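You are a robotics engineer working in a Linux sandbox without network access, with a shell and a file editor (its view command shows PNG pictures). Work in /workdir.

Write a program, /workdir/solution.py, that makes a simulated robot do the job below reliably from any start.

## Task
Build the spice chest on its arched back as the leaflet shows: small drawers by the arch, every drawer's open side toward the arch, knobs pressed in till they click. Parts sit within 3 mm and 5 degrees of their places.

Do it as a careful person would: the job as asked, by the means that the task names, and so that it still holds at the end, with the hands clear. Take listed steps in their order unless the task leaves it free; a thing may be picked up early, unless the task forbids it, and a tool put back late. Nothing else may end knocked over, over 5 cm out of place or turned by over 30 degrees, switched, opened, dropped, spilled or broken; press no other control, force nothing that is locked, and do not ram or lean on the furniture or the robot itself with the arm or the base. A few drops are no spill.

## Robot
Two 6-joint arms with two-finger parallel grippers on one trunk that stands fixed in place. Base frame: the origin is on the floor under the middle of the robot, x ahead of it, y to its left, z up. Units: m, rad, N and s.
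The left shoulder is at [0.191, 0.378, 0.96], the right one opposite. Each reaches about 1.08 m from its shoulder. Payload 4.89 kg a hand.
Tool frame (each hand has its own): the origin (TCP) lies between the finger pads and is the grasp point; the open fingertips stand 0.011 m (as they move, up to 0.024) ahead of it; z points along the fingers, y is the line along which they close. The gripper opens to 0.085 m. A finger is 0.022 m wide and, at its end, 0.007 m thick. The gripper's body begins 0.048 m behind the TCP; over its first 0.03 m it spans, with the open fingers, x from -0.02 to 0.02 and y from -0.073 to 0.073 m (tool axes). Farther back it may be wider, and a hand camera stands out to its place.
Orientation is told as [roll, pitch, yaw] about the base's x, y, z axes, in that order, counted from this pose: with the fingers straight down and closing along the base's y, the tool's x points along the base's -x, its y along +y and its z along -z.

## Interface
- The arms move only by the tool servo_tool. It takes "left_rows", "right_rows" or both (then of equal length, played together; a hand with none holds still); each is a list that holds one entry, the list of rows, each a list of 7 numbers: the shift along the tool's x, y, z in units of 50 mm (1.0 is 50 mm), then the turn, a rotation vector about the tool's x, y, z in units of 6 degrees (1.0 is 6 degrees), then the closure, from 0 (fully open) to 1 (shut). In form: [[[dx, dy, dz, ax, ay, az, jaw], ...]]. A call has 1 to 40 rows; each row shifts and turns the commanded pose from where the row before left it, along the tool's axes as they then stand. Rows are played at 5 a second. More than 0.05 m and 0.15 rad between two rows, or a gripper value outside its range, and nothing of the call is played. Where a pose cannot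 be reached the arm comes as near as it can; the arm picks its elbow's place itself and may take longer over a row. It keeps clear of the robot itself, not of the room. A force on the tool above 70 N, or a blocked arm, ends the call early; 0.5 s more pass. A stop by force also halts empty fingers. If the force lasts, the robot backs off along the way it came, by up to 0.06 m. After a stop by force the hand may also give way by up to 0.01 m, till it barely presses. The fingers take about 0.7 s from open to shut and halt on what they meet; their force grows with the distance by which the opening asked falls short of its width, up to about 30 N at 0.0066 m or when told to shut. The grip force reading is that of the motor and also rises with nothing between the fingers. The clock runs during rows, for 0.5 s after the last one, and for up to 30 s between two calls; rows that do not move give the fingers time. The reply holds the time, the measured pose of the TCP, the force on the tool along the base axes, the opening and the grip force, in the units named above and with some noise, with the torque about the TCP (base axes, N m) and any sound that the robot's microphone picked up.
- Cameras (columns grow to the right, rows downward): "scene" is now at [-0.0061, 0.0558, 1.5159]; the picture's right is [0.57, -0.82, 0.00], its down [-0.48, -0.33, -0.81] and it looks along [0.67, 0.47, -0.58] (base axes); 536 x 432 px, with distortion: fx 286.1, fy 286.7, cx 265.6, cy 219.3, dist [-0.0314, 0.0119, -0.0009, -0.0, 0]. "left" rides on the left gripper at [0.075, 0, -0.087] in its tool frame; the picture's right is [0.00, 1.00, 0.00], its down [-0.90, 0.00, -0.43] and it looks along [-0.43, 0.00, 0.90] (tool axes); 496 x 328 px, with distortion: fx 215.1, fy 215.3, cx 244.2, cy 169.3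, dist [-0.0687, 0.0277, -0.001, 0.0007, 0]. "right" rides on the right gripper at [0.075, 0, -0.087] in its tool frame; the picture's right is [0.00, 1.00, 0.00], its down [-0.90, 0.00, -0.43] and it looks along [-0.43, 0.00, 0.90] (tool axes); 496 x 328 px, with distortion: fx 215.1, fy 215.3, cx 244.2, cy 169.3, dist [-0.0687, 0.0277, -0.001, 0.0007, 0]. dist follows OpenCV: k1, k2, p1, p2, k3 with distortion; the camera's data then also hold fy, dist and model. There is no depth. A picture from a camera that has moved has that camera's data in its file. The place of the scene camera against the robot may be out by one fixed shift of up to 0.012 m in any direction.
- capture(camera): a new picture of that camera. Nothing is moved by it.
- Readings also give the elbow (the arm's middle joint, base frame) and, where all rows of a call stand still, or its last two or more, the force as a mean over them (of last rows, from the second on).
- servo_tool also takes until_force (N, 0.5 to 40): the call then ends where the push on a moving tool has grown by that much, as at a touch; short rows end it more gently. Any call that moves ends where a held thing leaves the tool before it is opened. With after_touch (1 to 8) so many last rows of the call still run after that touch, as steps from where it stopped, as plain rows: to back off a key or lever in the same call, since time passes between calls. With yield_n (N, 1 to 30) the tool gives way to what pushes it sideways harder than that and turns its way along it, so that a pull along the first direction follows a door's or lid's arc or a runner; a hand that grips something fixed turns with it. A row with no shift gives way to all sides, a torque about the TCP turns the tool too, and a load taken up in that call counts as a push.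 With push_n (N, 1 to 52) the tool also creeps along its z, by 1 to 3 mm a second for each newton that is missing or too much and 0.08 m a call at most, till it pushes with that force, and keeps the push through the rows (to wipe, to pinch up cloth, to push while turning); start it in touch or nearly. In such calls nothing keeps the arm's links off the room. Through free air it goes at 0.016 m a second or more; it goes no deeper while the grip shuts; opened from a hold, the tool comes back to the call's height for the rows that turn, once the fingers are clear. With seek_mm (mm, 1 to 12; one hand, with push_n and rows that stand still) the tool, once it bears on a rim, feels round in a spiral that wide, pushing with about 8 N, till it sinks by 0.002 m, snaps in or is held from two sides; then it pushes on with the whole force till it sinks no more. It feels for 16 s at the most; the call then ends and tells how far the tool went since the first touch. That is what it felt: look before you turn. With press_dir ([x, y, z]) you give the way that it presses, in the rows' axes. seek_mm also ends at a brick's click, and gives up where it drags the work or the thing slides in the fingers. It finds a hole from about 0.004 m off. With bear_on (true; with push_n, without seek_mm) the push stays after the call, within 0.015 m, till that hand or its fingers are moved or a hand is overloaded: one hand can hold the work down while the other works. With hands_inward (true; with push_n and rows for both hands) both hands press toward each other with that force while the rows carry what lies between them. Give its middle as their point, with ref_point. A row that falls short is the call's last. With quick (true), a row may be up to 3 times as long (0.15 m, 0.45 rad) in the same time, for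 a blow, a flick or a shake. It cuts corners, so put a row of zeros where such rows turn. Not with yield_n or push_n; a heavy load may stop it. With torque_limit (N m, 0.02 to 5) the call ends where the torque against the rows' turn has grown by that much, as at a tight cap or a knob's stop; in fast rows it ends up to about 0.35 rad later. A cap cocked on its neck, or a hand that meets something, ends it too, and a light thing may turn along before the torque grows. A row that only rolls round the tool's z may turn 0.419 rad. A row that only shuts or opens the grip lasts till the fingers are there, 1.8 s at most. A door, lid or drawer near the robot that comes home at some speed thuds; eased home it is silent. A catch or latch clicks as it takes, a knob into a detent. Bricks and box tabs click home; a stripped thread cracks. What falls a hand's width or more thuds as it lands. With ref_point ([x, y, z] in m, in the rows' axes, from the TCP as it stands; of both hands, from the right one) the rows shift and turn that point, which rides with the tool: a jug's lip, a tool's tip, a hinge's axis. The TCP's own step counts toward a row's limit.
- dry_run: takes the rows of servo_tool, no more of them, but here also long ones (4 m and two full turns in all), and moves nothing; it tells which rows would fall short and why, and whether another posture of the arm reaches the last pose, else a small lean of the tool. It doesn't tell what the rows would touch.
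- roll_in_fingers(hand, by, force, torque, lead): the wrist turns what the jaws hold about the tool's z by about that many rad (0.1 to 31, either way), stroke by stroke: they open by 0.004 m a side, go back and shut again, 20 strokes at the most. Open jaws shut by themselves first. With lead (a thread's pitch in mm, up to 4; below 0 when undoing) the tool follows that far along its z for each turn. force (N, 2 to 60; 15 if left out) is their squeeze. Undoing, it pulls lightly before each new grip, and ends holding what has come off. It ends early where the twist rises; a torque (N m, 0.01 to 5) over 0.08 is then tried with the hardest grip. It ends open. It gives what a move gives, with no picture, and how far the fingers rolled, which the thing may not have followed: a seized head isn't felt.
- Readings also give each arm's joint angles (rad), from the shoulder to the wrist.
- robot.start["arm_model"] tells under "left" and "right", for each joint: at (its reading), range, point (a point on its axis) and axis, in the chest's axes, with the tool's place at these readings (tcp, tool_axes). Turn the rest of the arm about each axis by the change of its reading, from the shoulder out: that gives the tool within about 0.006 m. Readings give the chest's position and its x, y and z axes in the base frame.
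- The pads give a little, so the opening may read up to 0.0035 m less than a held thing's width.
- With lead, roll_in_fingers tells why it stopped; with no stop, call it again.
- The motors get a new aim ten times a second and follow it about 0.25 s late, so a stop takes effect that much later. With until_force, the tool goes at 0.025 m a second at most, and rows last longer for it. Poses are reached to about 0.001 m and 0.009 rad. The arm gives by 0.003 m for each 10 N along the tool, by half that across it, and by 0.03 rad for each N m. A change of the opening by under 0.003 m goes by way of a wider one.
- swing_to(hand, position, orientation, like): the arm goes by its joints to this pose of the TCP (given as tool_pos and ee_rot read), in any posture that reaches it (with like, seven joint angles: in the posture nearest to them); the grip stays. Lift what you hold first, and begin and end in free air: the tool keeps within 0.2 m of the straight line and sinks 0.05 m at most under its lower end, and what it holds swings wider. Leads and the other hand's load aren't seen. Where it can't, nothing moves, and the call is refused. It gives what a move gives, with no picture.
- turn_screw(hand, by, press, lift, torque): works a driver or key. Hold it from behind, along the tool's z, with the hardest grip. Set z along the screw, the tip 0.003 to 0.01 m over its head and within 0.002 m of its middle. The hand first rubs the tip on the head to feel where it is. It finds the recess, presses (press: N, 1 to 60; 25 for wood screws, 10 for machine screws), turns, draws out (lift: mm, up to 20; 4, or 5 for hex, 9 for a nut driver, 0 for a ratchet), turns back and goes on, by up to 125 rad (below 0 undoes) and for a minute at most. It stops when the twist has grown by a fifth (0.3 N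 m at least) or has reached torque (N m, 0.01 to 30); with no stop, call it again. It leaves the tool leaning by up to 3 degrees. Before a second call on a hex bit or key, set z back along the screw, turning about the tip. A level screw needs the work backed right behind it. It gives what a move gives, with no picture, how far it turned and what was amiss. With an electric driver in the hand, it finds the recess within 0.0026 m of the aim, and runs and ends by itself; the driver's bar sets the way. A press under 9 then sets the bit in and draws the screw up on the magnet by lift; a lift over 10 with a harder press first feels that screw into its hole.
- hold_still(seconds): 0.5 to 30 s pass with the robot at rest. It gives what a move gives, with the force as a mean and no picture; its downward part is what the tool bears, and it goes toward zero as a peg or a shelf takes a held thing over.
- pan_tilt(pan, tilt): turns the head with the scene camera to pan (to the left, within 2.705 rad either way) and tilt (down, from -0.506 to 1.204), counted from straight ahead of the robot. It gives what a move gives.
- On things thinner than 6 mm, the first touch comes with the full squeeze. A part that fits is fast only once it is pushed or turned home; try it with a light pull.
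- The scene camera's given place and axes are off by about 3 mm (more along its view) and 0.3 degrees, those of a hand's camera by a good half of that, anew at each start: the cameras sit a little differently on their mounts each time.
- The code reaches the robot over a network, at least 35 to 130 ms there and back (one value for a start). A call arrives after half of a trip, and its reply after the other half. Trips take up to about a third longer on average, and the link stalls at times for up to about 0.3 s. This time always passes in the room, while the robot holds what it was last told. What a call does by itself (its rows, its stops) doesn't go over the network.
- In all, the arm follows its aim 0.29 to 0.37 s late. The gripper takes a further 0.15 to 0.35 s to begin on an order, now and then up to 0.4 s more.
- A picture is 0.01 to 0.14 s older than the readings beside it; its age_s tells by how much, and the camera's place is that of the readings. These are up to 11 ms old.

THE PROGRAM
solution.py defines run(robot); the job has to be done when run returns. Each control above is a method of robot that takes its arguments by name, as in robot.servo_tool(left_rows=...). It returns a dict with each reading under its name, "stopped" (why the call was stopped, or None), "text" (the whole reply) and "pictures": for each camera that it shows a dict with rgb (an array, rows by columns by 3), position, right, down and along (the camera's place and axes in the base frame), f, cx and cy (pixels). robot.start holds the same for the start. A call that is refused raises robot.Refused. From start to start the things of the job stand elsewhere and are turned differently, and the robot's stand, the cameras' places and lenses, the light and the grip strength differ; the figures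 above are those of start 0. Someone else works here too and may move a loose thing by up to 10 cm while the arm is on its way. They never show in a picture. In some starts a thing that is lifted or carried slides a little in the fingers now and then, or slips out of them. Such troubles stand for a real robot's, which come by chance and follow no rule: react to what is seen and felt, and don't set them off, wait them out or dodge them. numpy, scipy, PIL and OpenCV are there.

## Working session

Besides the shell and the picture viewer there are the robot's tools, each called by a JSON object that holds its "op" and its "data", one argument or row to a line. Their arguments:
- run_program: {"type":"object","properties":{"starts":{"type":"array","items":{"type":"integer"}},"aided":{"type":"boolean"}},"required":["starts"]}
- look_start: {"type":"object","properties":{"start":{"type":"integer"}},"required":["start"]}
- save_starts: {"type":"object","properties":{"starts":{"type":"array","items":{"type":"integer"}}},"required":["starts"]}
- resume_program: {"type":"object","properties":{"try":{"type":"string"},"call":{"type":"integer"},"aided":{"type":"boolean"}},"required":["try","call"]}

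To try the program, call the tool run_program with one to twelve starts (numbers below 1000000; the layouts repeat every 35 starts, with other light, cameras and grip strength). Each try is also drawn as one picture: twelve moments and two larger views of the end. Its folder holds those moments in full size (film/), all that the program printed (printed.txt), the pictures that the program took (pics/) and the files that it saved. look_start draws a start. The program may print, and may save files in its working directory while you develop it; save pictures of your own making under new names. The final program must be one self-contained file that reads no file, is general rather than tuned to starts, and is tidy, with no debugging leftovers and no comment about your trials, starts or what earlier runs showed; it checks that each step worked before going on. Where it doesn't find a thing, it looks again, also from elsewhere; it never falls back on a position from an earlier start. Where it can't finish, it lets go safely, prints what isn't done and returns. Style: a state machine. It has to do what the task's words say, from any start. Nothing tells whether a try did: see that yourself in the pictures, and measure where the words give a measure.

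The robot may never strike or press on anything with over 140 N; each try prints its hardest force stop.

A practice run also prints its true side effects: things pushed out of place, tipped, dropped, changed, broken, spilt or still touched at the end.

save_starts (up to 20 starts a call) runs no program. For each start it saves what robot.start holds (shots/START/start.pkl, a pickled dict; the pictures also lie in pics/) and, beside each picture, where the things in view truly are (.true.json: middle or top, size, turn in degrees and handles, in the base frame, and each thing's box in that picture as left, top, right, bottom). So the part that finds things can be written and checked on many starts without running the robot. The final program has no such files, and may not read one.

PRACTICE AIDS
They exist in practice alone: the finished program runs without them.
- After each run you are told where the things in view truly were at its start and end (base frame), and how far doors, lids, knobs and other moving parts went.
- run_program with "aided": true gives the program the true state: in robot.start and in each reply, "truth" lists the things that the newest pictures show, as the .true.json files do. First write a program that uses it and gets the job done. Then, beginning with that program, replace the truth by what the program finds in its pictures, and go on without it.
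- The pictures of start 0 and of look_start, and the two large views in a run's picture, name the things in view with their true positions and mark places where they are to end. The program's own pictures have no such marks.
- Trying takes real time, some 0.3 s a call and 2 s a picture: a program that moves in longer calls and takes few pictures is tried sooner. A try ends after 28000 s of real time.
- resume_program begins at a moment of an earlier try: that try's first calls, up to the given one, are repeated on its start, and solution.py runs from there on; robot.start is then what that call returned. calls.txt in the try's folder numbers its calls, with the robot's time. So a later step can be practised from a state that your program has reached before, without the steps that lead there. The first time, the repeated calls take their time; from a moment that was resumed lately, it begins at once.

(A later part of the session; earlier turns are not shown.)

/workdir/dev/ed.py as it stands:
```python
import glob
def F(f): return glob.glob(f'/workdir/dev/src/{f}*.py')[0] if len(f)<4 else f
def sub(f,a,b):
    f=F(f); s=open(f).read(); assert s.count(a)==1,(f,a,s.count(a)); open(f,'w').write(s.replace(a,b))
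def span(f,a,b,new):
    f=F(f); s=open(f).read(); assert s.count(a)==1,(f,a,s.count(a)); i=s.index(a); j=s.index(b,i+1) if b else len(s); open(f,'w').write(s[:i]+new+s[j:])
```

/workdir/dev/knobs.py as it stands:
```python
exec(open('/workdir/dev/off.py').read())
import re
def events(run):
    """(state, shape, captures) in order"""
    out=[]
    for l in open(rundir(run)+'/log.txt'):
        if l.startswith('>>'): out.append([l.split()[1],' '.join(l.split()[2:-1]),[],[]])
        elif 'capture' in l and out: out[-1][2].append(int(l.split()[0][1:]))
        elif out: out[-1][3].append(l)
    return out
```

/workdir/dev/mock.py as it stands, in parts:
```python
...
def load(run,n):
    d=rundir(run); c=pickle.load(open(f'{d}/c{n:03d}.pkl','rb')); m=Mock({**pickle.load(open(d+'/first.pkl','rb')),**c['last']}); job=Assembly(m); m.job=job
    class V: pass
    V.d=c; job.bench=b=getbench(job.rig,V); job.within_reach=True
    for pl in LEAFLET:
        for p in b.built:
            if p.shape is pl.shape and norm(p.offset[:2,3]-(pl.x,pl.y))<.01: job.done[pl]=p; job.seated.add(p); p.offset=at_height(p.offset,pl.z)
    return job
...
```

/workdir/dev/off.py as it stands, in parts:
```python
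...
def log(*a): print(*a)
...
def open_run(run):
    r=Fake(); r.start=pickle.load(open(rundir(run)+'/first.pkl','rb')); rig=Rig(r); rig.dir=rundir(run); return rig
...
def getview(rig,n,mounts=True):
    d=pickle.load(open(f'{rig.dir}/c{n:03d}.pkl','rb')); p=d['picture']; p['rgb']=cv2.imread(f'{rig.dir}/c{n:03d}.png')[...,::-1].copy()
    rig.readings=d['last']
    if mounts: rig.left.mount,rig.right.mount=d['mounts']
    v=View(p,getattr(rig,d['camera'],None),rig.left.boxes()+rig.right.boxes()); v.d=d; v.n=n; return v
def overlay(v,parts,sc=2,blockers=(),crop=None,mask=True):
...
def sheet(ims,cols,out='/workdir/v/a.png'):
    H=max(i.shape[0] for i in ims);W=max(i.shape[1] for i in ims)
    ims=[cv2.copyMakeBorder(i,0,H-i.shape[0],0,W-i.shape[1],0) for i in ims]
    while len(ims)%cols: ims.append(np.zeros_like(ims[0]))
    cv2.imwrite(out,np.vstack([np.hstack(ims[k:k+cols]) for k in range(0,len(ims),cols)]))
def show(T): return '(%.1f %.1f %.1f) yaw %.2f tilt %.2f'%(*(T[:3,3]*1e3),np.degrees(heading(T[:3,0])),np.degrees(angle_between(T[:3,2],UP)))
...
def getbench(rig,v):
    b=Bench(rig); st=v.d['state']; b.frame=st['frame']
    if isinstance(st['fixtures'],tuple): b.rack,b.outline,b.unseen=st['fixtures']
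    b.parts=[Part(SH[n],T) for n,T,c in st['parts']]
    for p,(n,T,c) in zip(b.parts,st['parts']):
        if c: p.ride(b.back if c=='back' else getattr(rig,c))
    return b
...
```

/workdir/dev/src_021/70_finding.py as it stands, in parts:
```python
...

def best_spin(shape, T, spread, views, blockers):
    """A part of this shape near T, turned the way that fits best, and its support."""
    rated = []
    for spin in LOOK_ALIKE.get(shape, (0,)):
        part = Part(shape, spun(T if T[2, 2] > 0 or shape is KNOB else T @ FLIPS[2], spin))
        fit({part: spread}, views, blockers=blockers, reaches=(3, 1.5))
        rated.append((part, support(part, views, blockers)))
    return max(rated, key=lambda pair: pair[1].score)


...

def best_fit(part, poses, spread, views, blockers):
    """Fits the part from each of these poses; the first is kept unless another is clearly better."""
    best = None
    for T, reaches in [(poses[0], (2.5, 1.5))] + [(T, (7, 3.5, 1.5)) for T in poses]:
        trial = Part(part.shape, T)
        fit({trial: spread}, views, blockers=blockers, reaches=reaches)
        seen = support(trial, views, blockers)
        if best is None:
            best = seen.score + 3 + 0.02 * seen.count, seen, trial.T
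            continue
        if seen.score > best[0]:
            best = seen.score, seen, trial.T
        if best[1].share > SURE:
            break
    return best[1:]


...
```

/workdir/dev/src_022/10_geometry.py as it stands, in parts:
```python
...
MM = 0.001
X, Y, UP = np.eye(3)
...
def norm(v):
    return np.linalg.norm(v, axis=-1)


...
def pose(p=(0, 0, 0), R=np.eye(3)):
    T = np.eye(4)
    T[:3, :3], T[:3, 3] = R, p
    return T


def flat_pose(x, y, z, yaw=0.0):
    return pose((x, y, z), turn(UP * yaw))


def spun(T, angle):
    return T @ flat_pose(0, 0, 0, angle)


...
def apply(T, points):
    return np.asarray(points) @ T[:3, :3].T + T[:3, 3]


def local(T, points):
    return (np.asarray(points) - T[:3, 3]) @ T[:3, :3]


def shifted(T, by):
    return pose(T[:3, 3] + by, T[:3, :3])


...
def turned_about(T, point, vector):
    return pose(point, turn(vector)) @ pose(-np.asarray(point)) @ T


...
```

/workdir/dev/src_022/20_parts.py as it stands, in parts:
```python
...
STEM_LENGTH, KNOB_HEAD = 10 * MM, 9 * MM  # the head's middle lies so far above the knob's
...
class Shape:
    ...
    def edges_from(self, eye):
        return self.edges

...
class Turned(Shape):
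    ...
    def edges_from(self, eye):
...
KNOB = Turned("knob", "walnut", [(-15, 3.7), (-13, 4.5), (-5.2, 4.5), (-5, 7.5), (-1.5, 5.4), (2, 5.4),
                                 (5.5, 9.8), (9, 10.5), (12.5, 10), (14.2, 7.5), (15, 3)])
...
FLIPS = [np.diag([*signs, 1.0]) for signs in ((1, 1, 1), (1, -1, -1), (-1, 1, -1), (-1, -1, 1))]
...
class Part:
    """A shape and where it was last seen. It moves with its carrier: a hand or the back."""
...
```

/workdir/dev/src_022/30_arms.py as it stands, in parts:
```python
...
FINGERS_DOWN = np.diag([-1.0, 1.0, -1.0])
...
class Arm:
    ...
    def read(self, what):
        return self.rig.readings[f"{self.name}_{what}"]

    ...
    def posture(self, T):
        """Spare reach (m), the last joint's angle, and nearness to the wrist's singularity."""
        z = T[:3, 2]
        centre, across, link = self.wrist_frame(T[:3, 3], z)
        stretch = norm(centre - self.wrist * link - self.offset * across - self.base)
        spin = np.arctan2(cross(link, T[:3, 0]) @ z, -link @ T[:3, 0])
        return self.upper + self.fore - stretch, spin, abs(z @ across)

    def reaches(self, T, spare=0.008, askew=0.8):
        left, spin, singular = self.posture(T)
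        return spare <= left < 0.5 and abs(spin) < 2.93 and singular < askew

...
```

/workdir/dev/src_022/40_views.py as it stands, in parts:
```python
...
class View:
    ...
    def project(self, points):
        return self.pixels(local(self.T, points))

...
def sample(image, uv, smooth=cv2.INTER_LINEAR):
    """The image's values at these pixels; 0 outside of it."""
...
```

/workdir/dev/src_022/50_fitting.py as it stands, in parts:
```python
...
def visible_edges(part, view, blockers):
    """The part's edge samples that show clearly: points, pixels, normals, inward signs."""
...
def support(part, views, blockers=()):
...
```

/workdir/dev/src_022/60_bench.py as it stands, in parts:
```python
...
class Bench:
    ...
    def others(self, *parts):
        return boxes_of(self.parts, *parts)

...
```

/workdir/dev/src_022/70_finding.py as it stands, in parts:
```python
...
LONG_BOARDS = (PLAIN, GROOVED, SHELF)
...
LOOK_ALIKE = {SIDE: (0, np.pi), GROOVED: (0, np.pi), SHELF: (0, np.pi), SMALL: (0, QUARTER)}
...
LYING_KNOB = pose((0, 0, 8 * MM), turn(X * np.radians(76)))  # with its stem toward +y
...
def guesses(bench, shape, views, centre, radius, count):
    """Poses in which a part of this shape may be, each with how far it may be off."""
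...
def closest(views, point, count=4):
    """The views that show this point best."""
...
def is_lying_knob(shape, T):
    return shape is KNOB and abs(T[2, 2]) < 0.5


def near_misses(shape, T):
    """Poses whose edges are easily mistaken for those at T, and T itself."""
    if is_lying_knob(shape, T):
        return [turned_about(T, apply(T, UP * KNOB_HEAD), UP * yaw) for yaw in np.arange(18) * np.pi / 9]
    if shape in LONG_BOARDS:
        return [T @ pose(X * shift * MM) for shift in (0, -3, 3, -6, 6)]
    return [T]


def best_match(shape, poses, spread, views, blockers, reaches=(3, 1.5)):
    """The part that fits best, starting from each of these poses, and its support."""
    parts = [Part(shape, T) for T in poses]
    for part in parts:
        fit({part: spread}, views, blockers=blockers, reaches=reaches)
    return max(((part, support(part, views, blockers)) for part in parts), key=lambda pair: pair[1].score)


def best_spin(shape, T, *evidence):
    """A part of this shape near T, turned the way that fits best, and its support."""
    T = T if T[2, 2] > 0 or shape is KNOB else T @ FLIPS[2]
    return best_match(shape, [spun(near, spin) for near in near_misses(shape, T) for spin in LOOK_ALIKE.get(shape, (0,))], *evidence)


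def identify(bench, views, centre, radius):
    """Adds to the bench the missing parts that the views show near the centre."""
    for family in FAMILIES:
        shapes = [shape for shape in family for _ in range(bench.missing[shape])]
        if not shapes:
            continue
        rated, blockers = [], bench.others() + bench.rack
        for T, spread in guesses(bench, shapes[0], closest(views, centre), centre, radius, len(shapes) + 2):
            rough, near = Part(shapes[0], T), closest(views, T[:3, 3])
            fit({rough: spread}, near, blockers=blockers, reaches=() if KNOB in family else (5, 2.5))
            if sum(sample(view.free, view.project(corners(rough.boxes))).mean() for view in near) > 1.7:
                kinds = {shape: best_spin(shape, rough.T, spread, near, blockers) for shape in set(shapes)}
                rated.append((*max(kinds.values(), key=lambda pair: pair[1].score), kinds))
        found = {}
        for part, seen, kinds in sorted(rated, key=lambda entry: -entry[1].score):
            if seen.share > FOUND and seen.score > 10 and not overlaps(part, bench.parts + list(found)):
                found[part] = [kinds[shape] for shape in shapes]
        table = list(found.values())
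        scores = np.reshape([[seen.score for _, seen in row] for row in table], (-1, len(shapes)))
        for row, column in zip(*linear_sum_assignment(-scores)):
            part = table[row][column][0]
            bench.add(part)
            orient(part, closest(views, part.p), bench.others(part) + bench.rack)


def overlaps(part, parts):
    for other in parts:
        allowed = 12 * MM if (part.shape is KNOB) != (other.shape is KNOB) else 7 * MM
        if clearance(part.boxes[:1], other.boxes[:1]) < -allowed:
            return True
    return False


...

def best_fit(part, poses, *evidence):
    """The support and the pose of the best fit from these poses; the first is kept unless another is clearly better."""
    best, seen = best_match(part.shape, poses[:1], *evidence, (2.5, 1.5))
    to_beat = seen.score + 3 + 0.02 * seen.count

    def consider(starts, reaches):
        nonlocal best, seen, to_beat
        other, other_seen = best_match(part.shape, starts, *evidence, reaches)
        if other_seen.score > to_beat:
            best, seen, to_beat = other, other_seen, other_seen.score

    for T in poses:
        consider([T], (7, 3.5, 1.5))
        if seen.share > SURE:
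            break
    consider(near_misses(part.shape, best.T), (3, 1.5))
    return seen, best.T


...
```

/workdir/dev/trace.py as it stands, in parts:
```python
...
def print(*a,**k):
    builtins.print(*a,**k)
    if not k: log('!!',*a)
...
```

```bash
cd /workdir && grep -B22 "stopped on its way" runs/022_start0/log.txt | cut -c1-200 | head -22; grep -v '^  #' runs/022_start24/log.txt | grep -A30 "stopped on its way" | cut -c1-170; grep -v '^  #' runs/022_start22/log.txt | grep -A24 "slipped" | cut -c1-170
```

```text
  #451 capture left
  #452 t797.0 r1225 Lx7 [0.943,0.2392,0.9283] [0.005,-0.43,0.949] F[0.2,0.4,-0.7] w0.0851   
  #453 capture left
  #454 t800.4 r1230 Lx10 [0.6968,0.5279,0.9264] [-0.003,-0.431,-0.155] F[-0.6,0.7,0.3] w0.0851   
  #455 capture left
  #456 t802.6 r1232 Lx7 [0.7503,0.5245,0.9348] [-0.002,-0.077,0.548] F[-0.4,0.1,0.1] w0.0851   
  #457 capture left
  #458 t805.7 r1236 Lx11 [0.7548,0.4711,0.9283] [-0.002,-0.431,1.744] F[-0.2,0.0,-0.4] w0.0851   
  #459 capture left
  #460 t811.9 r1243 Lx20 [0.9763,0.0992,0.9258] [-0.002,-0.426,-0.648] F[-0.3,-0.2,-0.8] w0.0851   
  #461 capture left
  #462 t814.2 r1246 Lx7 [0.9629,0.0661,0.9276] [-0.002,-0.429,0.049] F[-0.3,-0.5,-0.4] w0.0851   
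  #463 capture left
  #464 t815.4 r1248 Lx2 [0.9628,0.0676,0.9271] [0.0,-0.429,-0.007] F[-0.2,-0.5,-0.6] w0.0851   
  #465 capture left
  #466 t828.0 r1262 Lx40 [0.773,0.1672,1.0718] [0.173,-0.395,-0.412] F[-1.1,-0.2,-0.1] w0.0851   
  #467 t836.7 r1269 Lx40 [0.6634,0.2383,1.0791] [0.314,-0.295,-0.812] F[0.7,-0.1,0.9] w0.0851   
  #468 t845.4 r1277 Lx40 [0.5542,0.3084,1.0856] [0.396,-0.162,-1.136] F[-0.1,0.6,0.8] w0.0851   
  #469 t854.1 r1285 Lx40 [0.4458,0.3795,1.0911] [0.42,-0.073,-1.342] F[0.0,0.0,0.1] w0.0851   
  #470 t862.9 r1292 Lx40 [0.3368,0.4494,1.0963] [0.407,-0.125,-1.203] F[0.8,0.5,0.1] w0.0851   
  #471 t864.2 r1294 Lx40 [0.3309,0.4527,1.0977] [0.408,-0.136,-1.169] F[1.1,-1.0,0.3] w0.0851   {'left hand out of reach, approached as far as the arm can': "row 3 (row 3: the arm would meet the robot
  #472 t865.1 r1295 Lx12 [0.3309,0.4528,1.0977] [0.408,-0.136,-1.169] F[0.2,0.2,-0.4] w0.0851   {'left hand out of reach, approached as far as the arm can': "row 1 (row 1: the arm would meet the robot
!! carry: the left arm was stopped on its way
>> recover divider cpu16
>> choose divider cpu16
>> survey divider cpu16
   found divider (730.1 183.0 760.4) yaw -170.08 tilt 89.88
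>> choose divider cpu18
>> select divider cpu18
>> pick divider cpu18
   grasped divider left cost 0.00 (879.8 167.2 780.6) yaw 90.24 tilt 0.12 w 0.0078 [0.1 -0.5 0.0]mm [-0 -0 5]mrad sup 0.85 82
>> dispatch divider cpu18
>> carry divider cpu18
>> align divider cpu18
   at [0.2 1.5 83.8]mm [5 -7 5]mrad slid [-0.0 0.0 -0.3]mm [0 -12 1]mrad chest (685.5 -10.0 748.8) yaw -102.1 sup 0.83 129 0.90 2359
>> enter divider cpu19
   h [-0.6 -0.6 63.4]mm [3 -0 4]mrad 
>> slide_home divider cpu19
   h [-0.5 -0.7 0.2]mm [3 -0 4]mrad *
   h [-0.4 -0.2 0.2]mm [1 -0 4]mrad *
>> check divider cpu19
   sits divider 0.2 [-0.9 0.0 0.1]mm [1 -3 -7]mrad sup 0.78 124 chest 0.86
>> choose divider cpu19
>> select divider cpu19
>> pick divider cpu19
   grasped divider left cost 0.38 (730.5 183.1 760.3) yaw -170.39 tilt 89.85 w 0.056 [-0.2 -0.1 0.1]mm [-0 -5 0]mrad sup 0.93 101
>> dispatch divider cpu19
>> hand_over divider cpu19
   grasped divider right cost 0.00 (686.7 -28.0 909.2) yaw 0.19 tilt 51.05 w 0.0081 [-0.1 -0.2 -0.4]mm [8 -0 1]mrad sup 0.81 128
>> dispatch divider cpu19
>> carry divider cpu19
>> align divider cpu19
   at [-1.1 0.2 86.1]mm [-13 -2 2]mrad slid [0.6 -0.2 -0.4]mm [-6 -0 1]mrad chest (685.5 -10.5 748.8) yaw -102.1 sup 0.93 157 0.87 2865
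!! carry: the side slipped from the fingers
>> recover side cpu8
>> choose plain dovetailed board cpu8
>> inspect plain dovetailed board cpu8
   sits side 1.7 [0.5 0.1 1.0]mm [-5 -10 0]mrad sup 0.90 754 chest 0.55
   sits side None [-1.7 4.8 8.3]mm [-21 60 5]mrad sup 0.22 754 chest 0.55
>> choose side cpu9
>> survey side cpu9
   found side (723.0 3.0 752.8) yaw 157.53 tilt 89.67
   orient flip True [   0.   -122.4    -5.02 -117.27] (723.0 3.0 752.8) yaw -22.47 tilt 90.33
   found knob (949.2 -152.3 752.3) yaw 0.27 tilt 0.00
>> choose side cpu11
>> select side cpu11
>> pick side cpu11
   grasped side left cost 0.43 (724.7 2.5 752.8) yaw -22.29 tilt 90.11 w 0.0702 [1.8 0.1 -0.2]mm [-0 -2 0]mrad sup 0.78 179
>> dispatch side cpu11
>> hand_over side cpu11
   grasped side right cost 0.14 (684.2 42.0 903.6) yaw -132.57 tilt 45.17 w 0.0119 [7.1 2.0 0.2]mm [14 -4 88]mrad sup 0.59 189
>> dispatch side cpu12
>> carry side cpu12
>> align side cpu12
   at [-8.8 0.1 28.1]mm [-0 9 -16]mrad slid [-8.4 -0.4 -0.4]mm [-2 9 -8]mrad chest (762.6 46.0 746.9) yaw 67.89 t sup 0.75 382 0.57 885
   orient flip False [   0.   -191.53  -11.17 -180.26] (716.9 -43.3 810.0) yaw -23.02 tilt 0.50
>> enter side cpu12
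   h [0.6 -0.8 12.7]mm [6 2 4]mrad *
```

```bash
cd /workdir && cat > /tmp/t.py <<'EOF'
exec(open('dev/off.py').read())
import re
rig=open_run('022_start0'); print(rig.left.base,rig.left.offset,rig.left.tool,rig.left.wrist,rig.left.upper,rig.left.fore)
out=[]
for l in open(rig.dir+'/log.txt'):
    m=re.search(r'#(\d+) .* ([LR])x(\d+) (\[.*?\]) (\[.*?\])',l)
    if m:
        arm=rig.left if m[2]=='L' else rig.right
        T=pose(eval(m[4]),Rotation.from_euler('xyz',eval(m[5])).as_matrix()@FINGERS_DOWN)
        c=T[:3,3]-arm.tool*T[:3,2]; out.append((norm((c-arm.base)[:2]),int(m[1]),m[2],m[3],round(arm.posture(T)[0],3),c.round(2),'reach' in l))
for o in sorted(out,key=lambda o:o[0])[:25]: print(o)
EOF
python3 /tmp/t.py; grep -c "out of reach" runs/022*/log.txt; grep -h "out of reach" runs/022*/log.txt | cut -c1-260 | head; grep -v '^  #' runs/022_start0/log.txt | grep "found knob\|!!\|grasped knob\|>> survey" | cut -c1-150
```

```text
[0.06 0.42 0.96] -0.13397168 0.24199352999999998 0.09996488000000008 0.4250041300734552 0.3919598068104617
(np.float64(0.17237588965930264), 471, 'L', '40', np.float64(0.485), array([0.23, 0.44, 1.32]), True)
(np.float64(0.17238918486542856), 472, 'L', '12', np.float64(0.485), array([0.23, 0.44, 1.32]), True)
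(np.float64(0.1787652470312254), 470, 'L', '40', np.float64(0.487), array([0.24, 0.44, 1.32]), False)
(np.float64(0.2900051232108153), 469, 'L', '40', np.float64(0.464), array([0.35, 0.37, 1.31]), False)
(np.float64(0.31512346744890574), 2, 'L', '11', np.float64(0.489), array([0.36, 0.51, 1.25]), False)
(np.float64(0.34883978502088825), 29, 'L', '7', np.float64(0.498), array([0.39, 0.52, 1.21]), False)
(np.float64(0.3576339843350409), 25, 'L', '11', np.float64(0.485), array([0.27, 0.71, 1.19]), False)
(np.float64(0.40102149895232564), 27, 'L', '9', np.float64(0.439), array([0.41, 0.62, 1.22]), False)
(np.float64(0.4118169662679753), 468, 'L', '40', np.float64(0.391), array([0.45, 0.3 , 1.31]), False)
(np.float64(0.4197018600845719), 428, 'L', '12', np.float64(0.465), array([0.48, 0.38, 1.17]), False)
(np.float64(0.42199719067219366), 489, 'L', '7', np.float64(0.463), array([0.47, 0.33, 1.17]), False)
(np.float64(0.42689155009287433), 88, 'L', '2', np.float64(0.495), array([0.48, 0.51, 1.05]), False)
(np.float64(0.42743898645079453), 86, 'L', '6', np.float64(0.494), array([0.48, 0.51, 1.05]), False)
(np.float64(0.4284466968521248), 87, 'L', '1', np.float64(0.494), array([0.48, 0.51, 1.05]), False)
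(np.float64(0.4291255329373714), 89, 'L', '4', np.float64(0.485), array([0.48, 0.51, 1.08]), False)
(np.float64(0.4329676863947154), 85, 'L', '3', np.float64(0.481), array([0.48, 0.5 , 1.08]), False)
(np.float64(0.4340492345526042), 129, 'L', '2', np.float64(0.493), array([0.46, 0.59, 1.04]), False)
(np.float64(0.43448257664328027), 128, 'L', '1', np.float64(0.492), array([0.46, 0.59, 1.04]), False)
(np.float64(0.43462550567871105), 130, 'L', '4', np.float64(0.485), array([0.46, 0.59, 1.07]), False)
(np.float64(0.436797424569174), 127, 'L', '8', np.float64(0.49), array([0.46, 0.59, 1.04]), False)
(np.float64(0.4370207155414443), 83, 'L', '7', np.float64(0.464), array([0.49, 0.5 , 1.11]), False)
(np.float64(0.43883087722309244), 126, 'L', '3', np.float64(0.476), array([0.47, 0.58, 1.08]), False)
(np.float64(0.44395046241490843), 124, 'L', '8', np.float64(0.46), array([0.48, 0.58, 1.11]), False)
(np.float64(0.45959127001816774), 591, 'L', '13', np.float64(0.411), array([0.5 , 0.55, 1.2 ]), False)
(np.float64(0.46027465310431126), 432, 'L', '7', np.float64(0.436), array([0.47, 0.22, 1.15]), False)
runs/022_start0/log.txt:2
runs/022_start18/log.txt:0
runs/022_start20/log.txt:0
runs/022_start21/log.txt:0
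runs/022_start22/log.txt:0
runs/022_start23/log.txt:0
runs/022_start24/log.txt:0
runs/022_start26/log.txt:0
runs/022_start6/log.txt:0
runs/022_start7/log.txt:0
runs/022_start8/log.txt:0
runs/022_start9/log.txt:0
  #471 t864.2 r1294 Lx40 [0.3309,0.4527,1.0977] [0.408,-0.136,-1.169] F[1.1,-1.0,0.3] w0.0851   {'left hand out of reach, approached as far as the arm can': "row 3 (row 3: the arm would meet the robot's body; short by 0.003 m and 0.017 rad)"}
  #472 t865.1 r1295 Lx12 [0.3309,0.4528,1.0977] [0.408,-0.136,-1.169] F[0.2,0.2,-0.4] w0.0851   {'left hand out of reach, approached as far as the arm can': "row 1 (row 1: the arm would meet the robot's body; short by 0.003 m and 0.017 rad)"}
>> survey side cpu1
   found knob block (862.4 350.1 750.8) yaw 134.86 tilt 0.14
   found knob (864.5 467.8 754.7) yaw 0.07 tilt 179.99
   found knob (935.2 359.5 754.7) yaw 0.03 tilt 0.00
   found knob (980.5 262.5 754.8) yaw -0.30 tilt 0.01
>> survey side cpu8
>> survey side cpu11
!! pick: the small drawer slipped from the fingers
>> survey small drawer cpu23
   grasped knob left cost 0.19 (980.2 261.5 754.8) yaw -0.24 tilt 0.17 w 0.0207 [-0.2 -1.2 0.0]mm [-0 -0 -0]mrad sup 0.86 44
   grasped knob left cost 0.00 (935.2 358.6 754.6) yaw -0.42 tilt 0.29 w 0.0209 [0.2 -1.1 -0.0]mm [0 -0 0]mrad sup 0.69 44
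   grasped knob left cost 1.15 (866.1 466.9 754.7) yaw 0.12 tilt 179.69 w 0.015 [1.3 0.6 -0.0]mm [0 -0 -0]mrad sup 0.75 44
>> survey knob cpu32
   found knob (705.4 242.1 747.8) yaw -44.01 tilt 76.00
!! survey: the left arm was stopped on its way
>> survey knob cpu43
   found knob (836.1 316.4 747.7) yaw -50.07 tilt 76.00
   grasped knob left cost 0.95 (704.3 242.2 748.4) yaw -41.18 tilt 76.00 w 0.021 [0.2 0.5 0.8]mm [-0 50 12]mrad sup 0.73 176
   grasped knob left cost 0.95 (835.6 317.0 747.8) yaw -47.61 tilt 76.00 w 0.0201 [-0.1 0.1 0.0]mm [-0 35 9]mrad sup 0.74 176
!! The spice chest is built.
```

```bash
cd /workdir && grep -n -A400 "no longer where" runs/022_start23/log.txt | grep "capture\|>> survey\|found" | awk '{printf "%s %s | ", $2, $4} END{print ""}' | cut -c1-1500; ls runs/022_start23/*.job | tail -22 | xargs -n1 basename | tr '\n' ' '; cat dev/see.py
```

```text
survey cpu25 | #385 right | #387 right | #389 right | #391 right | #393 right | #395 right | #397 right | #399 right | #401 right | #403 right | #405 right | #407 right | #409 right | #411 right | #413 right | #416 right | #418 right | #420 right | #422 right | #424 right | #426 right | #428 right | #430 right | #432 right | #434 right | #436 right | #438 right | #440 left | #442 left | #444 left | #446 left | #448 left | #450 left | #452 left | #454 left | #456 left | #458 left | #460 left | #462 left | survey: knob | survey cpu36 | #464 right | #466 right | #468 right | #470 right | #472 right | #474 right | #476 right | #478 right | #480 right | #482 right | #484 right | #486 right | #488 right | #490 right | #492 right | #494 right | #496 right | #498 right | #500 right | #502 right | #504 right | #506 right | #508 right | #510 right | #512 right | #514 right | #516 right | #518 left | #520 left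 | #522 left | #524 left | #526 left | #528 left | #530 left | #532 left | #534 left | #536 left | #538 left | #540 left | survey: knob | survey cpu47 | #542 right | #544 right | #546 right | #548 right | #550 right | #552 right | #554 right | #556 right | #558 right | found (827.7 | survey cpu51 | #560 right | #562 right | #564 right | #566 right | #568 right | #570 right | #572 right | #574 right | #576 right | #578 right | #580 right | #582 right | #584 right | #586 right | #588 right | #590 right | #592 right | #594 right | #596 right | #598 right | #600 right | #602 right | #6
s351_check.job s353_choose.job s360_carry.job s360_dispatch.job s373_check.job s375_choose.job s383_choose.job s383_recover.job s462_choose.job s462_recover.job s540_choose.job s540_recover.job s558_choose.job s558_recover.job s636_choose.job s636_recover.job s642_choose.job s654_carry.job s654_dispatch.job s668_check.job s670_choose.job s677_choose.job # see.py run scale cols n1 n2 ... : overlay believed parts (state at next capture if n ends with +)
exec(open('/workdir/dev/off.py').read())
rig=open_run(sys.argv[1]); sc=float(sys.argv[2]); ims=[]; ns=caps(rig)
for a in sys.argv[4:]:
    n=int(a.rstrip('-')); v=getview(rig,n); b=getbench(rig,v)
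    ims.append(overlay(v,[] if a.endswith('-') else b.parts,sc=sc,mask=not a.endswith('-')))
sheet(ims,int(sys.argv[3]))
```

```bash
cd /workdir && cat > /tmp/t.py <<'EOF'
exec(open('dev/off.py').read())
rig=open_run('022_start23'); vs=[getview(rig,n) for n in (385,387,389,464,466,468)]; b=getbench(rig,vs[0])
true=Part(KNOB,flat_pose(.8591,-.207,b.z,np.radians(-88.4))@LYING_KNOB)
ims=[overlay(v,b.parts+[true],sc=5,crop=(true.p,400),mask=False) for v in vs]
for v in vs:
    m=cv2.resize((v.maps['walnut']*255).astype(np.uint8),None,fx=5,fy=5); u=((v.project(true.p)+.5)*5); ims.append(cv2.cvtColor(cv2.getRectSubPix(m,(400,400),tuple(map(float,u)))[::-1,::-1].copy(),8))
sheet(ims[:3]+ims[6:9],3)
for g in (vs[:3],vs[3:]):
    print(support(true,g,b.others()))
    for T,sp in guesses(b,KNOB,g,true.p,0.22,3):
        p,s=best_spin(KNOB,T,sp,g,b.others()+b.rack); print(show(T),'->',show(p.T),s,s.score,overlaps(p,b.parts))
EOF
python3 /tmp/t.py
```

```text
Support(share=0.775255675447225, count=132)
(849.1 -209.0 754.4) yaw 0.00 tilt 0.00 -> (849.1 -209.4 754.5) yaw 0.49 tilt 0.00 Support(share=0.5001238939121372, count=132) 6.616353996402107 False
(833.1 -119.0 754.4) yaw 0.00 tilt 0.00 -> (835.3 -117.2 754.5) yaw 0.51 tilt 0.00 Support(share=0.2977475321578886, count=103) -15.682004187737478 False
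(679.1 -31.0 754.4) yaw 0.00 tilt 0.00 -> (678.5 -28.3 754.4) yaw 0.03 tilt 0.00 Support(share=0.36663768571930144, count=82) -6.8357097710172825 False
(855.1 -198.3 747.4) yaw 0.00 tilt 76.00 -> (863.6 -206.8 747.4) yaw -87.56 tilt 76.00 Support(share=0.4725698876576227, count=132) 2.979225170806195 False
(835.1 -108.3 747.4) yaw 0.00 tilt 76.00 -> (830.7 -110.9 747.4) yaw 62.05 tilt 76.00 Support(share=0.5944523058722033, count=88) 12.711802916753891 True
(855.1 -205.0 754.4) yaw 0.00 tilt 180.00 -> (853.6 -206.2 754.5) yaw 0.37 tilt 180.00 Support(share=0.5241311529323455, count=132) 9.7853121870696 False
(807.1 11.0 833.4) yaw 0.00 tilt 0.00 -> (805.5 9.2 833.4) yaw -0.16 tilt 0.00 Support(share=0.33348523581646494, count=98) -11.418446889986436 True
(769.1 -3.0 823.4) yaw 0.00 tilt 0.00 -> (769.2 -2.7 823.4) yaw 0.04 tilt 0.00 Support(share=0.17270656465670894, count=30) -8.318803060298732 False
(767.1 11.7 826.4) yaw 0.00 tilt 76.00 -> (775.2 -0.9 826.4) yaw -116.17 tilt 76.00 Support(share=0.35676309782127674, count=63) -5.873924837259566 False
Support(share=0.7209453975528282, count=132)
(837.1 -109.0 754.4) yaw 0.00 tilt 0.00 -> (836.2 -108.7 754.4) yaw -0.08 tilt 0.00 Support(share=0.26924182858414936, count=39) -7.049568685218175 True
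(847.1 -207.0 754.4) yaw 0.00 tilt 0.00 -> (847.9 -206.4 754.4) yaw 0.63 tilt 0.00 Support(share=0.41724784995062714, count=132) -4.323283806517219 False
(675.1 -35.0 754.4) yaw 0.00 tilt 0.00 -> (676.3 -36.0 754.4) yaw 0.35 tilt 0.00 Support(share=0.30856038218180887, count=38) -5.374705477091263 False
(855.1 -198.3 747.4) yaw 0.00 tilt 76.00 -> (864.2 -206.5 747.4) yaw -82.42 tilt 76.00 Support(share=0.4379683658783234, count=132) -1.5881757040613147 False
(673.1 -16.3 747.4) yaw 0.00 tilt 76.00 -> (667.8 -16.6 747.4) yaw 62.79 tilt 76.00 Support(share=0.5264740682278688, count=10) 0.7647406822786879 True
(737.1 -52.3 747.4) yaw 0.00 tilt 76.00 -> (744.9 -63.7 747.4) yaw -97.73 tilt 76.00 Support(share=0.47846050643745197, count=42) 1.1953412703729822 True
(857.1 -207.0 754.4) yaw 0.00 tilt 180.00 -> (857.8 -207.2 754.5) yaw -0.71 tilt 180.00 Support(share=0.3664495544247677, count=132) -11.028658815930669 False
(837.1 -109.0 763.4) yaw 0.00 tilt 0.00 -> (838.2 -108.4 763.4) yaw 0.11 tilt 0.01 Support(share=0.645818458222345, count=44) 8.616012161783178 True
(837.1 -100.3 756.4) yaw 0.00 tilt 76.00 -> (830.1 -103.8 756.5) yaw 61.22 tilt 76.00 Support(share=0.5659636716269335, count=57) 6.60992928273521 False
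(799.1 3.0 833.4) yaw 0.00 tilt 0.00 -> (799.4 1.2 833.5) yaw -0.04 tilt 0.00 Support(share=0.4648470275589924, count=59) 0.8759746259805495 False
(859.1 -21.0 833.4) yaw 0.00 tilt 0.00 -> (858.9 -18.2 833.4) yaw 0.37 tilt 0.00 Support(share=0.3998395382649282, count=63) -3.160109089309525 True
```

View /workdir/v/a.png

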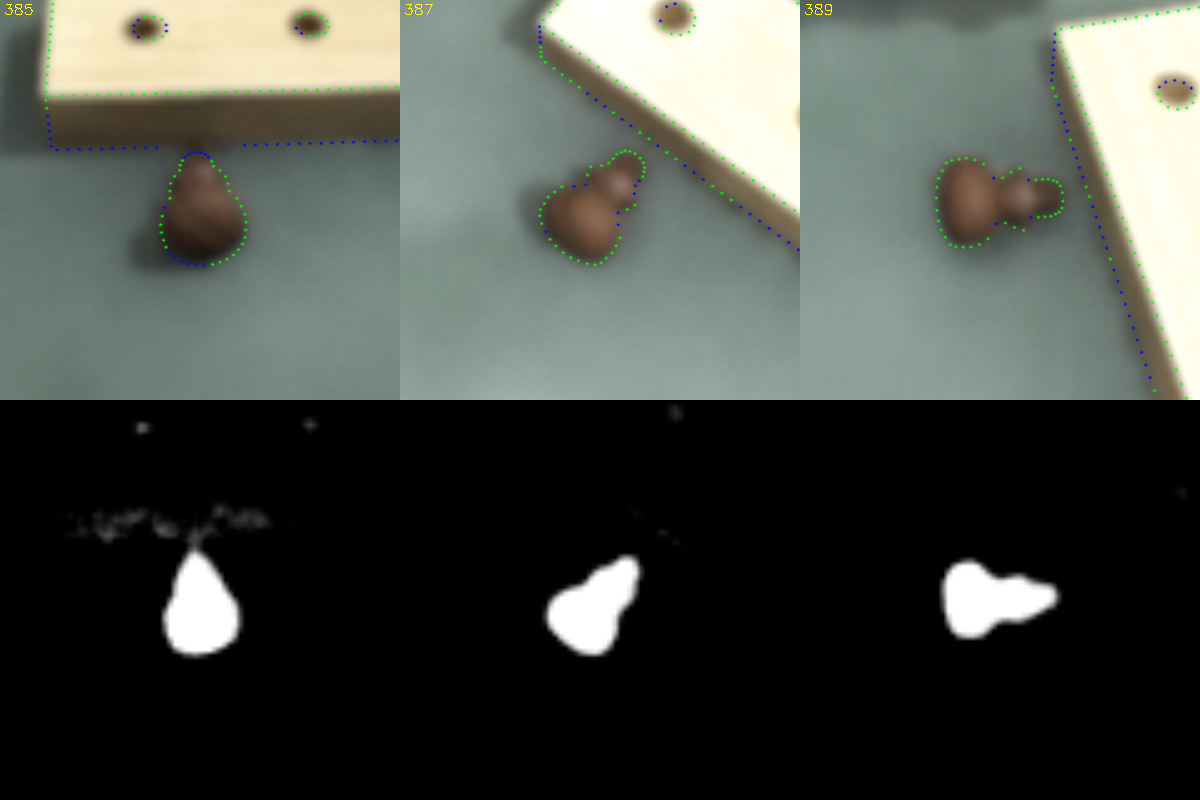

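```bash
cd /workdir && cat > /tmp/e.py <<'EOF'
exec(open('dev/ed.py').read())
span('70','def near_misses(shape, T):','    if shape in LONG_BOARDS:','''def match_silhouette(poses, views):
    """Of these poses of a knob, each shifted about, the one whose outline best parts walnut from all else."""
    shifts = np.array([(x, y, 0) for x, y in itertools.product(np.arange(-5, 6) * 1.5 * MM, repeat=2)])
    scores = np.zeros((len(poses), len(shifts)))
    for (score, T), view, side in itertools.product(zip(scores, poses), views, (1, -1)):
        edges = KNOB.edges_from(local(T, view.eye))
        points = apply(T, edges[:, 0] + 0.2 * side * edges[:, 3]) + shifts[:, None]
        score += side * sample(view.maps["walnut"], view.project(points)).mean(1)
    best = np.unravel_index(scores.argmax(), scores.shape)
    return shifted(poses[best[0]], shifts[best[1]])


def near_misses(shape, T, views):
    """T itself, and poses whose edges are easily mistaken for those at T."""
    if is_lying_knob(shape, T):
        middle = apply(T, UP * KNOB_HEAD / 2)
        return [T, match_silhouette([turned_about(T, middle, UP * yaw) for yaw in np.arange(24) * np.pi / 12], views)]
''')
span('70','def best_spin(','def identify(','''def best_spin(shape, T, spread, views, blockers):
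    """A part of this shape near T, turned the way that fits best, and its support."""
    T = T if T[2, 2] > 0 or shape is KNOB else T @ FLIPS[2]
    poses = [spun(near, spin) for near in near_misses(shape, T, views) for spin in LOOK_ALIKE.get(shape, (0,))]
    return best_match(shape, poses, spread, views, blockers)


''')
sub('70','def best_fit(part, poses, *evidence):','def best_fit(part, poses, spread, views, blockers):')
sub('70','poses[:1], *evidence, (2.5, 1.5))','poses[:1], spread, views, blockers, (2.5, 1.5))')
sub('70','starts, *evidence, reaches)','starts, spread, views, blockers, reaches)')
sub('70','near_misses(part.shape, best.T)','near_misses(part.shape, best.T, views)')
sub('30','''        return spare <= left < 0.5 and abs(spin) < 2.93 and singular < askew''','''        radius = norm((T[:3, 3] - self.tool * T[:3, 2] - self.base)[:2])
        return spare <= left < 0.54 and radius > 0.28 and abs(spin) < 2.93 and singular < askew''')
EOF
python3 /tmp/e.py; python3 - <<'EOF'
import pickle
d=pickle.load(open('/workdir/runs/022_start0/first.pkl','rb')); print(d['arm_model']['left']['range'])
EOF
python3 /tmp/t.py | grep "tilt 76"; cat dev/ev_survey.py
```

```text
[[-2.96706, 2.96706], [-1.65806, 1.95477], [0.0, 0.0], [0.03491, 2.86234], [-1.15192, 4.76475], [-2.96706, 2.96706], [-3.05433, 3.05433]]
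(855.1 -198.3 747.4) yaw 0.00 tilt 76.00 -> (859.2 -206.8 747.5) yaw -87.97 tilt 76.00 Support(share=0.7869636720521702, count=132) 44.479204710886464 False
(835.1 -108.3 747.4) yaw 0.00 tilt 76.00 -> (835.1 -110.6 747.4) yaw 72.68 tilt 76.00 Support(share=0.601801518968317, count=87) 13.20673215024358 True
(767.1 11.7 826.4) yaw 0.00 tilt 76.00 -> (779.2 -1.2 826.4) yaw -123.87 tilt 76.00 Support(share=0.43135405466159127, count=74) -1.3797999550422468 False
(855.1 -198.3 747.4) yaw 0.00 tilt 76.00 -> (859.2 -207.2 747.5) yaw -87.71 tilt 76.00 Support(share=0.7184290387747961, count=132) 35.43263311827309 False
(673.1 -16.3 747.4) yaw 0.00 tilt 76.00 -> (667.4 -10.2 747.4) yaw 29.27 tilt 76.00 Support(share=0.7101847999371015, count=10) 2.6018479993710146 True
(737.1 -52.3 747.4) yaw 0.00 tilt 76.00 -> (748.4 -63.3 747.4) yaw -124.02 tilt 76.00 Support(share=0.5440501381763887, count=46) 4.3263063561138795 True
(837.1 -100.3 756.4) yaw 0.00 tilt 76.00 -> (837.8 -100.3 756.4) yaw 0.48 tilt 76.00 Support(share=0.5115548864714932, count=26) 1.600427048258822 True
"""replays identify on the recorded survey views; compares with the truth"""
exec(open('/workdir/dev/knobs.py').read())
NAME={SIDE:'chest side',PLAIN:'plain',GROOVED:'grooved',SHELF:'chest shelf',DIVIDER:'chest divider',WIDE:'wide',SMALL:'small',KNOB:'walnut',BLOCK:'zzz'}
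YAW={SIDE:-90,GROOVED:180,SHELF:0,WIDE:0,SMALL:0}
def one(run):
    t0=time.time(); rig=open_run(run); ev=[e for e in events(run) if e[0]=='survey' and e[2]]
    if not ev: return ''
    vs=[getview(rig,n) for n in ev[0][2][:12]]; b=getbench(rig,vs[0]); truth={}
    for v in vs:
        for t in v.d['truth'] or (): truth[tuple(t['centre'])]=t
    for k in range(3,len(vs)+1,3):
        A=0;B=0
        for v in vs[k-3:k]:
            d=v.given[:3,:3]@CAMERA[:3,:3].T@CLEAR_SIGHT; M=np.eye(3)-np.outer(d,d); A=A+M; B=B+M@v.eye
        identify(b,vs[:k],np.linalg.solve(A,B),.22)
        class J: bench=b
        if not b.rack: Assembly.note_rack(J)
    o=[]
    for p in b.parts[1:]:
        ts=[t for t in truth.values() if t['name'].startswith(NAME[p.shape])]
        if not ts: continue
        t=min(ts,key=lambda t:norm(t['centre']-p.p)); e=norm((t['centre']-p.p)*(1,1,.5))*1e3; bad=''
        if p.shape in YAW and abs(wrap(heading(p.T[:3,0])-np.radians(t['yaw']+YAW[p.shape])))>.1: bad='YAW'
        if p.shape is not KNOB and p.T[2,2]<0: bad+='UP'
        if p.shape is KNOB and os.environ.get('K'): o.append('%s%.2f/%d'%('F'*int(e>5)+'l'*int(p.T[2,2]<.5)+'s'*int(p.p[2]>.76),*support(p,closest(vs,p.p),b.others(p)+b.rack)))
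        if e>1.6 or (bad and p.certainty>2) or (p.certainty<10 and p.shape not in DRAWERS): o.append(f'{p.shape.name[:5]} e{e:.1f} c{p.certainty:.0f} {bad}{show(p.T) if e>9 else str()};')
    return f"{run[1:]} {len(vs)}v miss[{' '.join(s.name[:6]+str(n) for s,n in b.missing.items())}] {' '.join(o)} {time.time()-t0:.0f}s"
if __name__=='__main__':
    import multiprocessing as mp
    cv2.setNumThreads(1)
    for r in mp.Pool(2).imap(one,[os.path.basename(a) for a in sys.argv[1:]]): print(r,flush=True)
```

```bash
cd /workdir && python3 - <<'EOF'
exec(open('dev/ed.py').read())
f='/workdir/dev/ev_survey.py'
sub(f,"def one(run):",'''def sil(p,vs,bl):
    a=[]
    for v in vs:
        P,uv,n,inw=visible_edges(p,v,bl)
        if len(P): a+=list(zip(sample(v.maps['walnut'],uv+2*inw[:,None]*n),sample(v.maps['walnut'],uv-3*inw[:,None]*n)))
    return np.mean(a,0)
def one(run):''')
sub(f,"o.append('%s%.2f/%d'%(","o.append('%s%.2f/%d(%.1f-%.1f)'%(")
sub(f,"b.others(p)+b.rack)))","b.others(p)+b.rack),*sil(p,closest(vs,p.p),b.others(p)+b.rack))))")
EOF
K=1 timeout 570 python3 dev/ev_survey.py runs/018* runs/021* runs/022* 2>&1 | cut -c1-230
```

```text
  File "/workdir/dev/ev_survey.py", line 31
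    if p.shape is KNOB and os.environ.get('K'): o.append('%s%.2f/%d(%.1f-%.1f)'%('F'*int(e>5)+'l'*int(p.T[2,2]<.5)+'s'*int(p.p[2]>.76),*support(p,closest(vs,p.p),b.others(p)+b.rack),*sil(p,closest(vs,p.p),b.others(p)+b.rack))))
                                                                                                                                                                                                                                  ^
SyntaxError: unmatched ')'
```

```bash
cd /workdir && sed -i 's/b.others(p)+b.rack))))$/b.others(p)+b.rack)))/' dev/ev_survey.py && K=1 timeout 570 python3 dev/ev_survey.py runs/018* runs/021* runs/022* 2>&1 | cut -c1-230
```

```text
18_start1 9v miss[] 0.86/166(0.7-0.0) 0.83/176(0.7-0.0) 0.90/176(0.8-0.0) 0.88/131(0.8-0.0) 5s
18_start11 6v miss[knob1] 0.86/176(0.7-0.0) 0.83/153(0.5-0.0) 0.77/176(0.8-0.0) 6s
18_start13 9v miss[] 0.93/176(0.9-0.0) 0.93/176(0.8-0.0) 0.83/160(0.9-0.0) 0.95/176(0.8-0.0) 5s
18_start15 6v miss[knob2] 0.78/176(0.6-0.0) 0.76/174(0.4-0.0) 5s
18_start16 6v miss[knob1] 0.83/165(0.7-0.0) 0.90/119(0.8-0.0) 0.83/122(0.8-0.0) 6s
18_start17 6v miss[knob1] side e0.4 c8 ; s0.93/120(0.8-0.0) 0.85/128(0.7-0.0) 0.83/132(0.6-0.0) 6s
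18_start19 6v miss[] side e0.1 c9 ; 0.90/170(0.9-0.0) 0.93/129(0.9-0.0) 0.94/125(0.9-0.0) 0.87/132(0.7-0.0) 6s
18_start2 9v miss[] side e0.4 c9 ; s0.91/124(0.7-0.0) 0.80/138(0.5-0.0) 0.76/148(0.6-0.0) 0.71/84(0.5-0.0) 7s
18_start4 9v miss[] 0.78/176(0.4-0.0) s0.88/122(0.5-0.0) 0.70/151(0.3-0.0) 0.77/84(0.5-0.0) 7s
18_start5 12v miss[] 0.94/176(0.9-0.0) 0.95/176(0.9-0.0) 0.93/176(0.8-0.0) s0.93/128(1.0-0.0) 9s
21_start0 9v miss[knob1] side e0.8 c8 ; l0.90/176(0.8-0.0) 0.83/176(0.6-0.0) 0.89/176(0.6-0.0) 6s
21_start11 6v miss[knob1] 0.88/176(0.7-0.0) 0.80/176(0.8-0.0) 0.83/151(0.5-0.0) 6s
21_start14 9v miss[] 0.93/176(0.8-0.0) 0.97/143(0.9-0.0) Fl0.59/110(0.6-0.0) knob e7.6 cinf ; Fl0.65/121(0.7-0.0) knob e9.6 cinf (900.2 -324.0 747.9) yaw -75.27 tilt 75.99; 6s
21_start16 12v miss[knob1] side e0.2 c9 ; 0.77/164(0.6-0.0) 0.88/176(0.8-0.0) 0.84/118(0.8-0.0) 6s

21_start23 9v miss[] 0.82/176(0.6-0.0) 0.83/176(0.5-0.0) 0.81/158(0.7-0.0) l0.64/109(0.7-0.0) 6s
21_start6 12v miss[knob1] 0.94/176(0.9-0.0) 0.85/176(1.0-0.1) l0.77/149(1.0-0.1) 6s
21_start7 9v miss[knob1] 0.83/119(0.6-0.0) 0.83/123(0.5-0.0) 0.85/106(0.6-0.0) 5s
21_start8 12v miss[] side e0.2 c9 ; 0.87/176(0.6-0.0) 0.86/159(0.7-0.0) s0.94/126(0.8-0.0) l0.82/147(0.8-0.0) 7s
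21_start9 6v miss[] s0.89/104(0.6-0.0) 0.75/146(0.4-0.0) l0.82/102(0.7-0.0) 0.74/119(0.5-0.0) 4s
22_start0 9v miss[plain 1 knob1] side e0.6 c10 ; l0.86/176(0.8-0.0) knob e2.4 cinf ; 0.74/176(0.5-0.0) knob e2.2 cinf ; 0.91/176(0.7-0.0) 6s
22_start18 6v miss[knob1] 0.88/166(0.6-0.0) 0.82/176(0.5-0.0) 0.84/130(0.7-0.0) 6s
22_start20 6v miss[knob1] 0.89/176(0.8-0.0) 0.83/168(0.7-0.0) s0.96/88(1.0-0.0) 6s
22_start21 9v miss[knob1] 0.79/176(0.4-0.0) 0.81/176(0.4-0.0) s0.92/124(0.6-0.0) 5s
22_start22 9v miss[knob1] plain e1.6 cinf ; side e1.4 c10 ; divid e1.8 cinf ; divid e1.9 cinf ; small e1.6 c12 ; 0.93/176(0.9-0.0) knob e2.0 cinf ; s0.90/121(1.0-0.0) knob e2.1 cinf ; 0.86/116(0.9-0.0) knob e1.7 cinf ; 6s
22_start23 9v miss[] 0.79/176(0.5-0.0) 0.81/176(0.5-0.0) 0.79/156(0.6-0.0) l0.64/108(0.7-0.0) 7s
22_start24 12v miss[] 0.80/176(0.4-0.0) 0.80/176(0.4-0.0) 0.63/176(0.6-0.0) 0.87/108(0.6-0.0) 7s
22_start26 9v miss[knob2] side e0.2 c9 ; 0.90/173(0.8-0.0) 0.81/156(0.8-0.0) 6s
22_start6 9v miss[knob1] 0.91/176(1.0-0.1) 0.95/176(0.8-0.0) l0.88/148(1.0-0.1) 5s
22_start7 9v miss[knob1] 0.85/119(0.6-0.0) 0.86/106(0.6-0.0) 0.82/123(0.5-0.0) 5s
22_start8 6v miss[knob2] 0.90/121(0.9-0.0) s0.93/110(0.9-0.0) 4s
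22_start9 6v miss[] 0.79/146(0.4-0.0) s0.89/105(0.6-0.0) 0.76/122(0.5-0.0) l0.74/99(0.6-0.0) 4s
```

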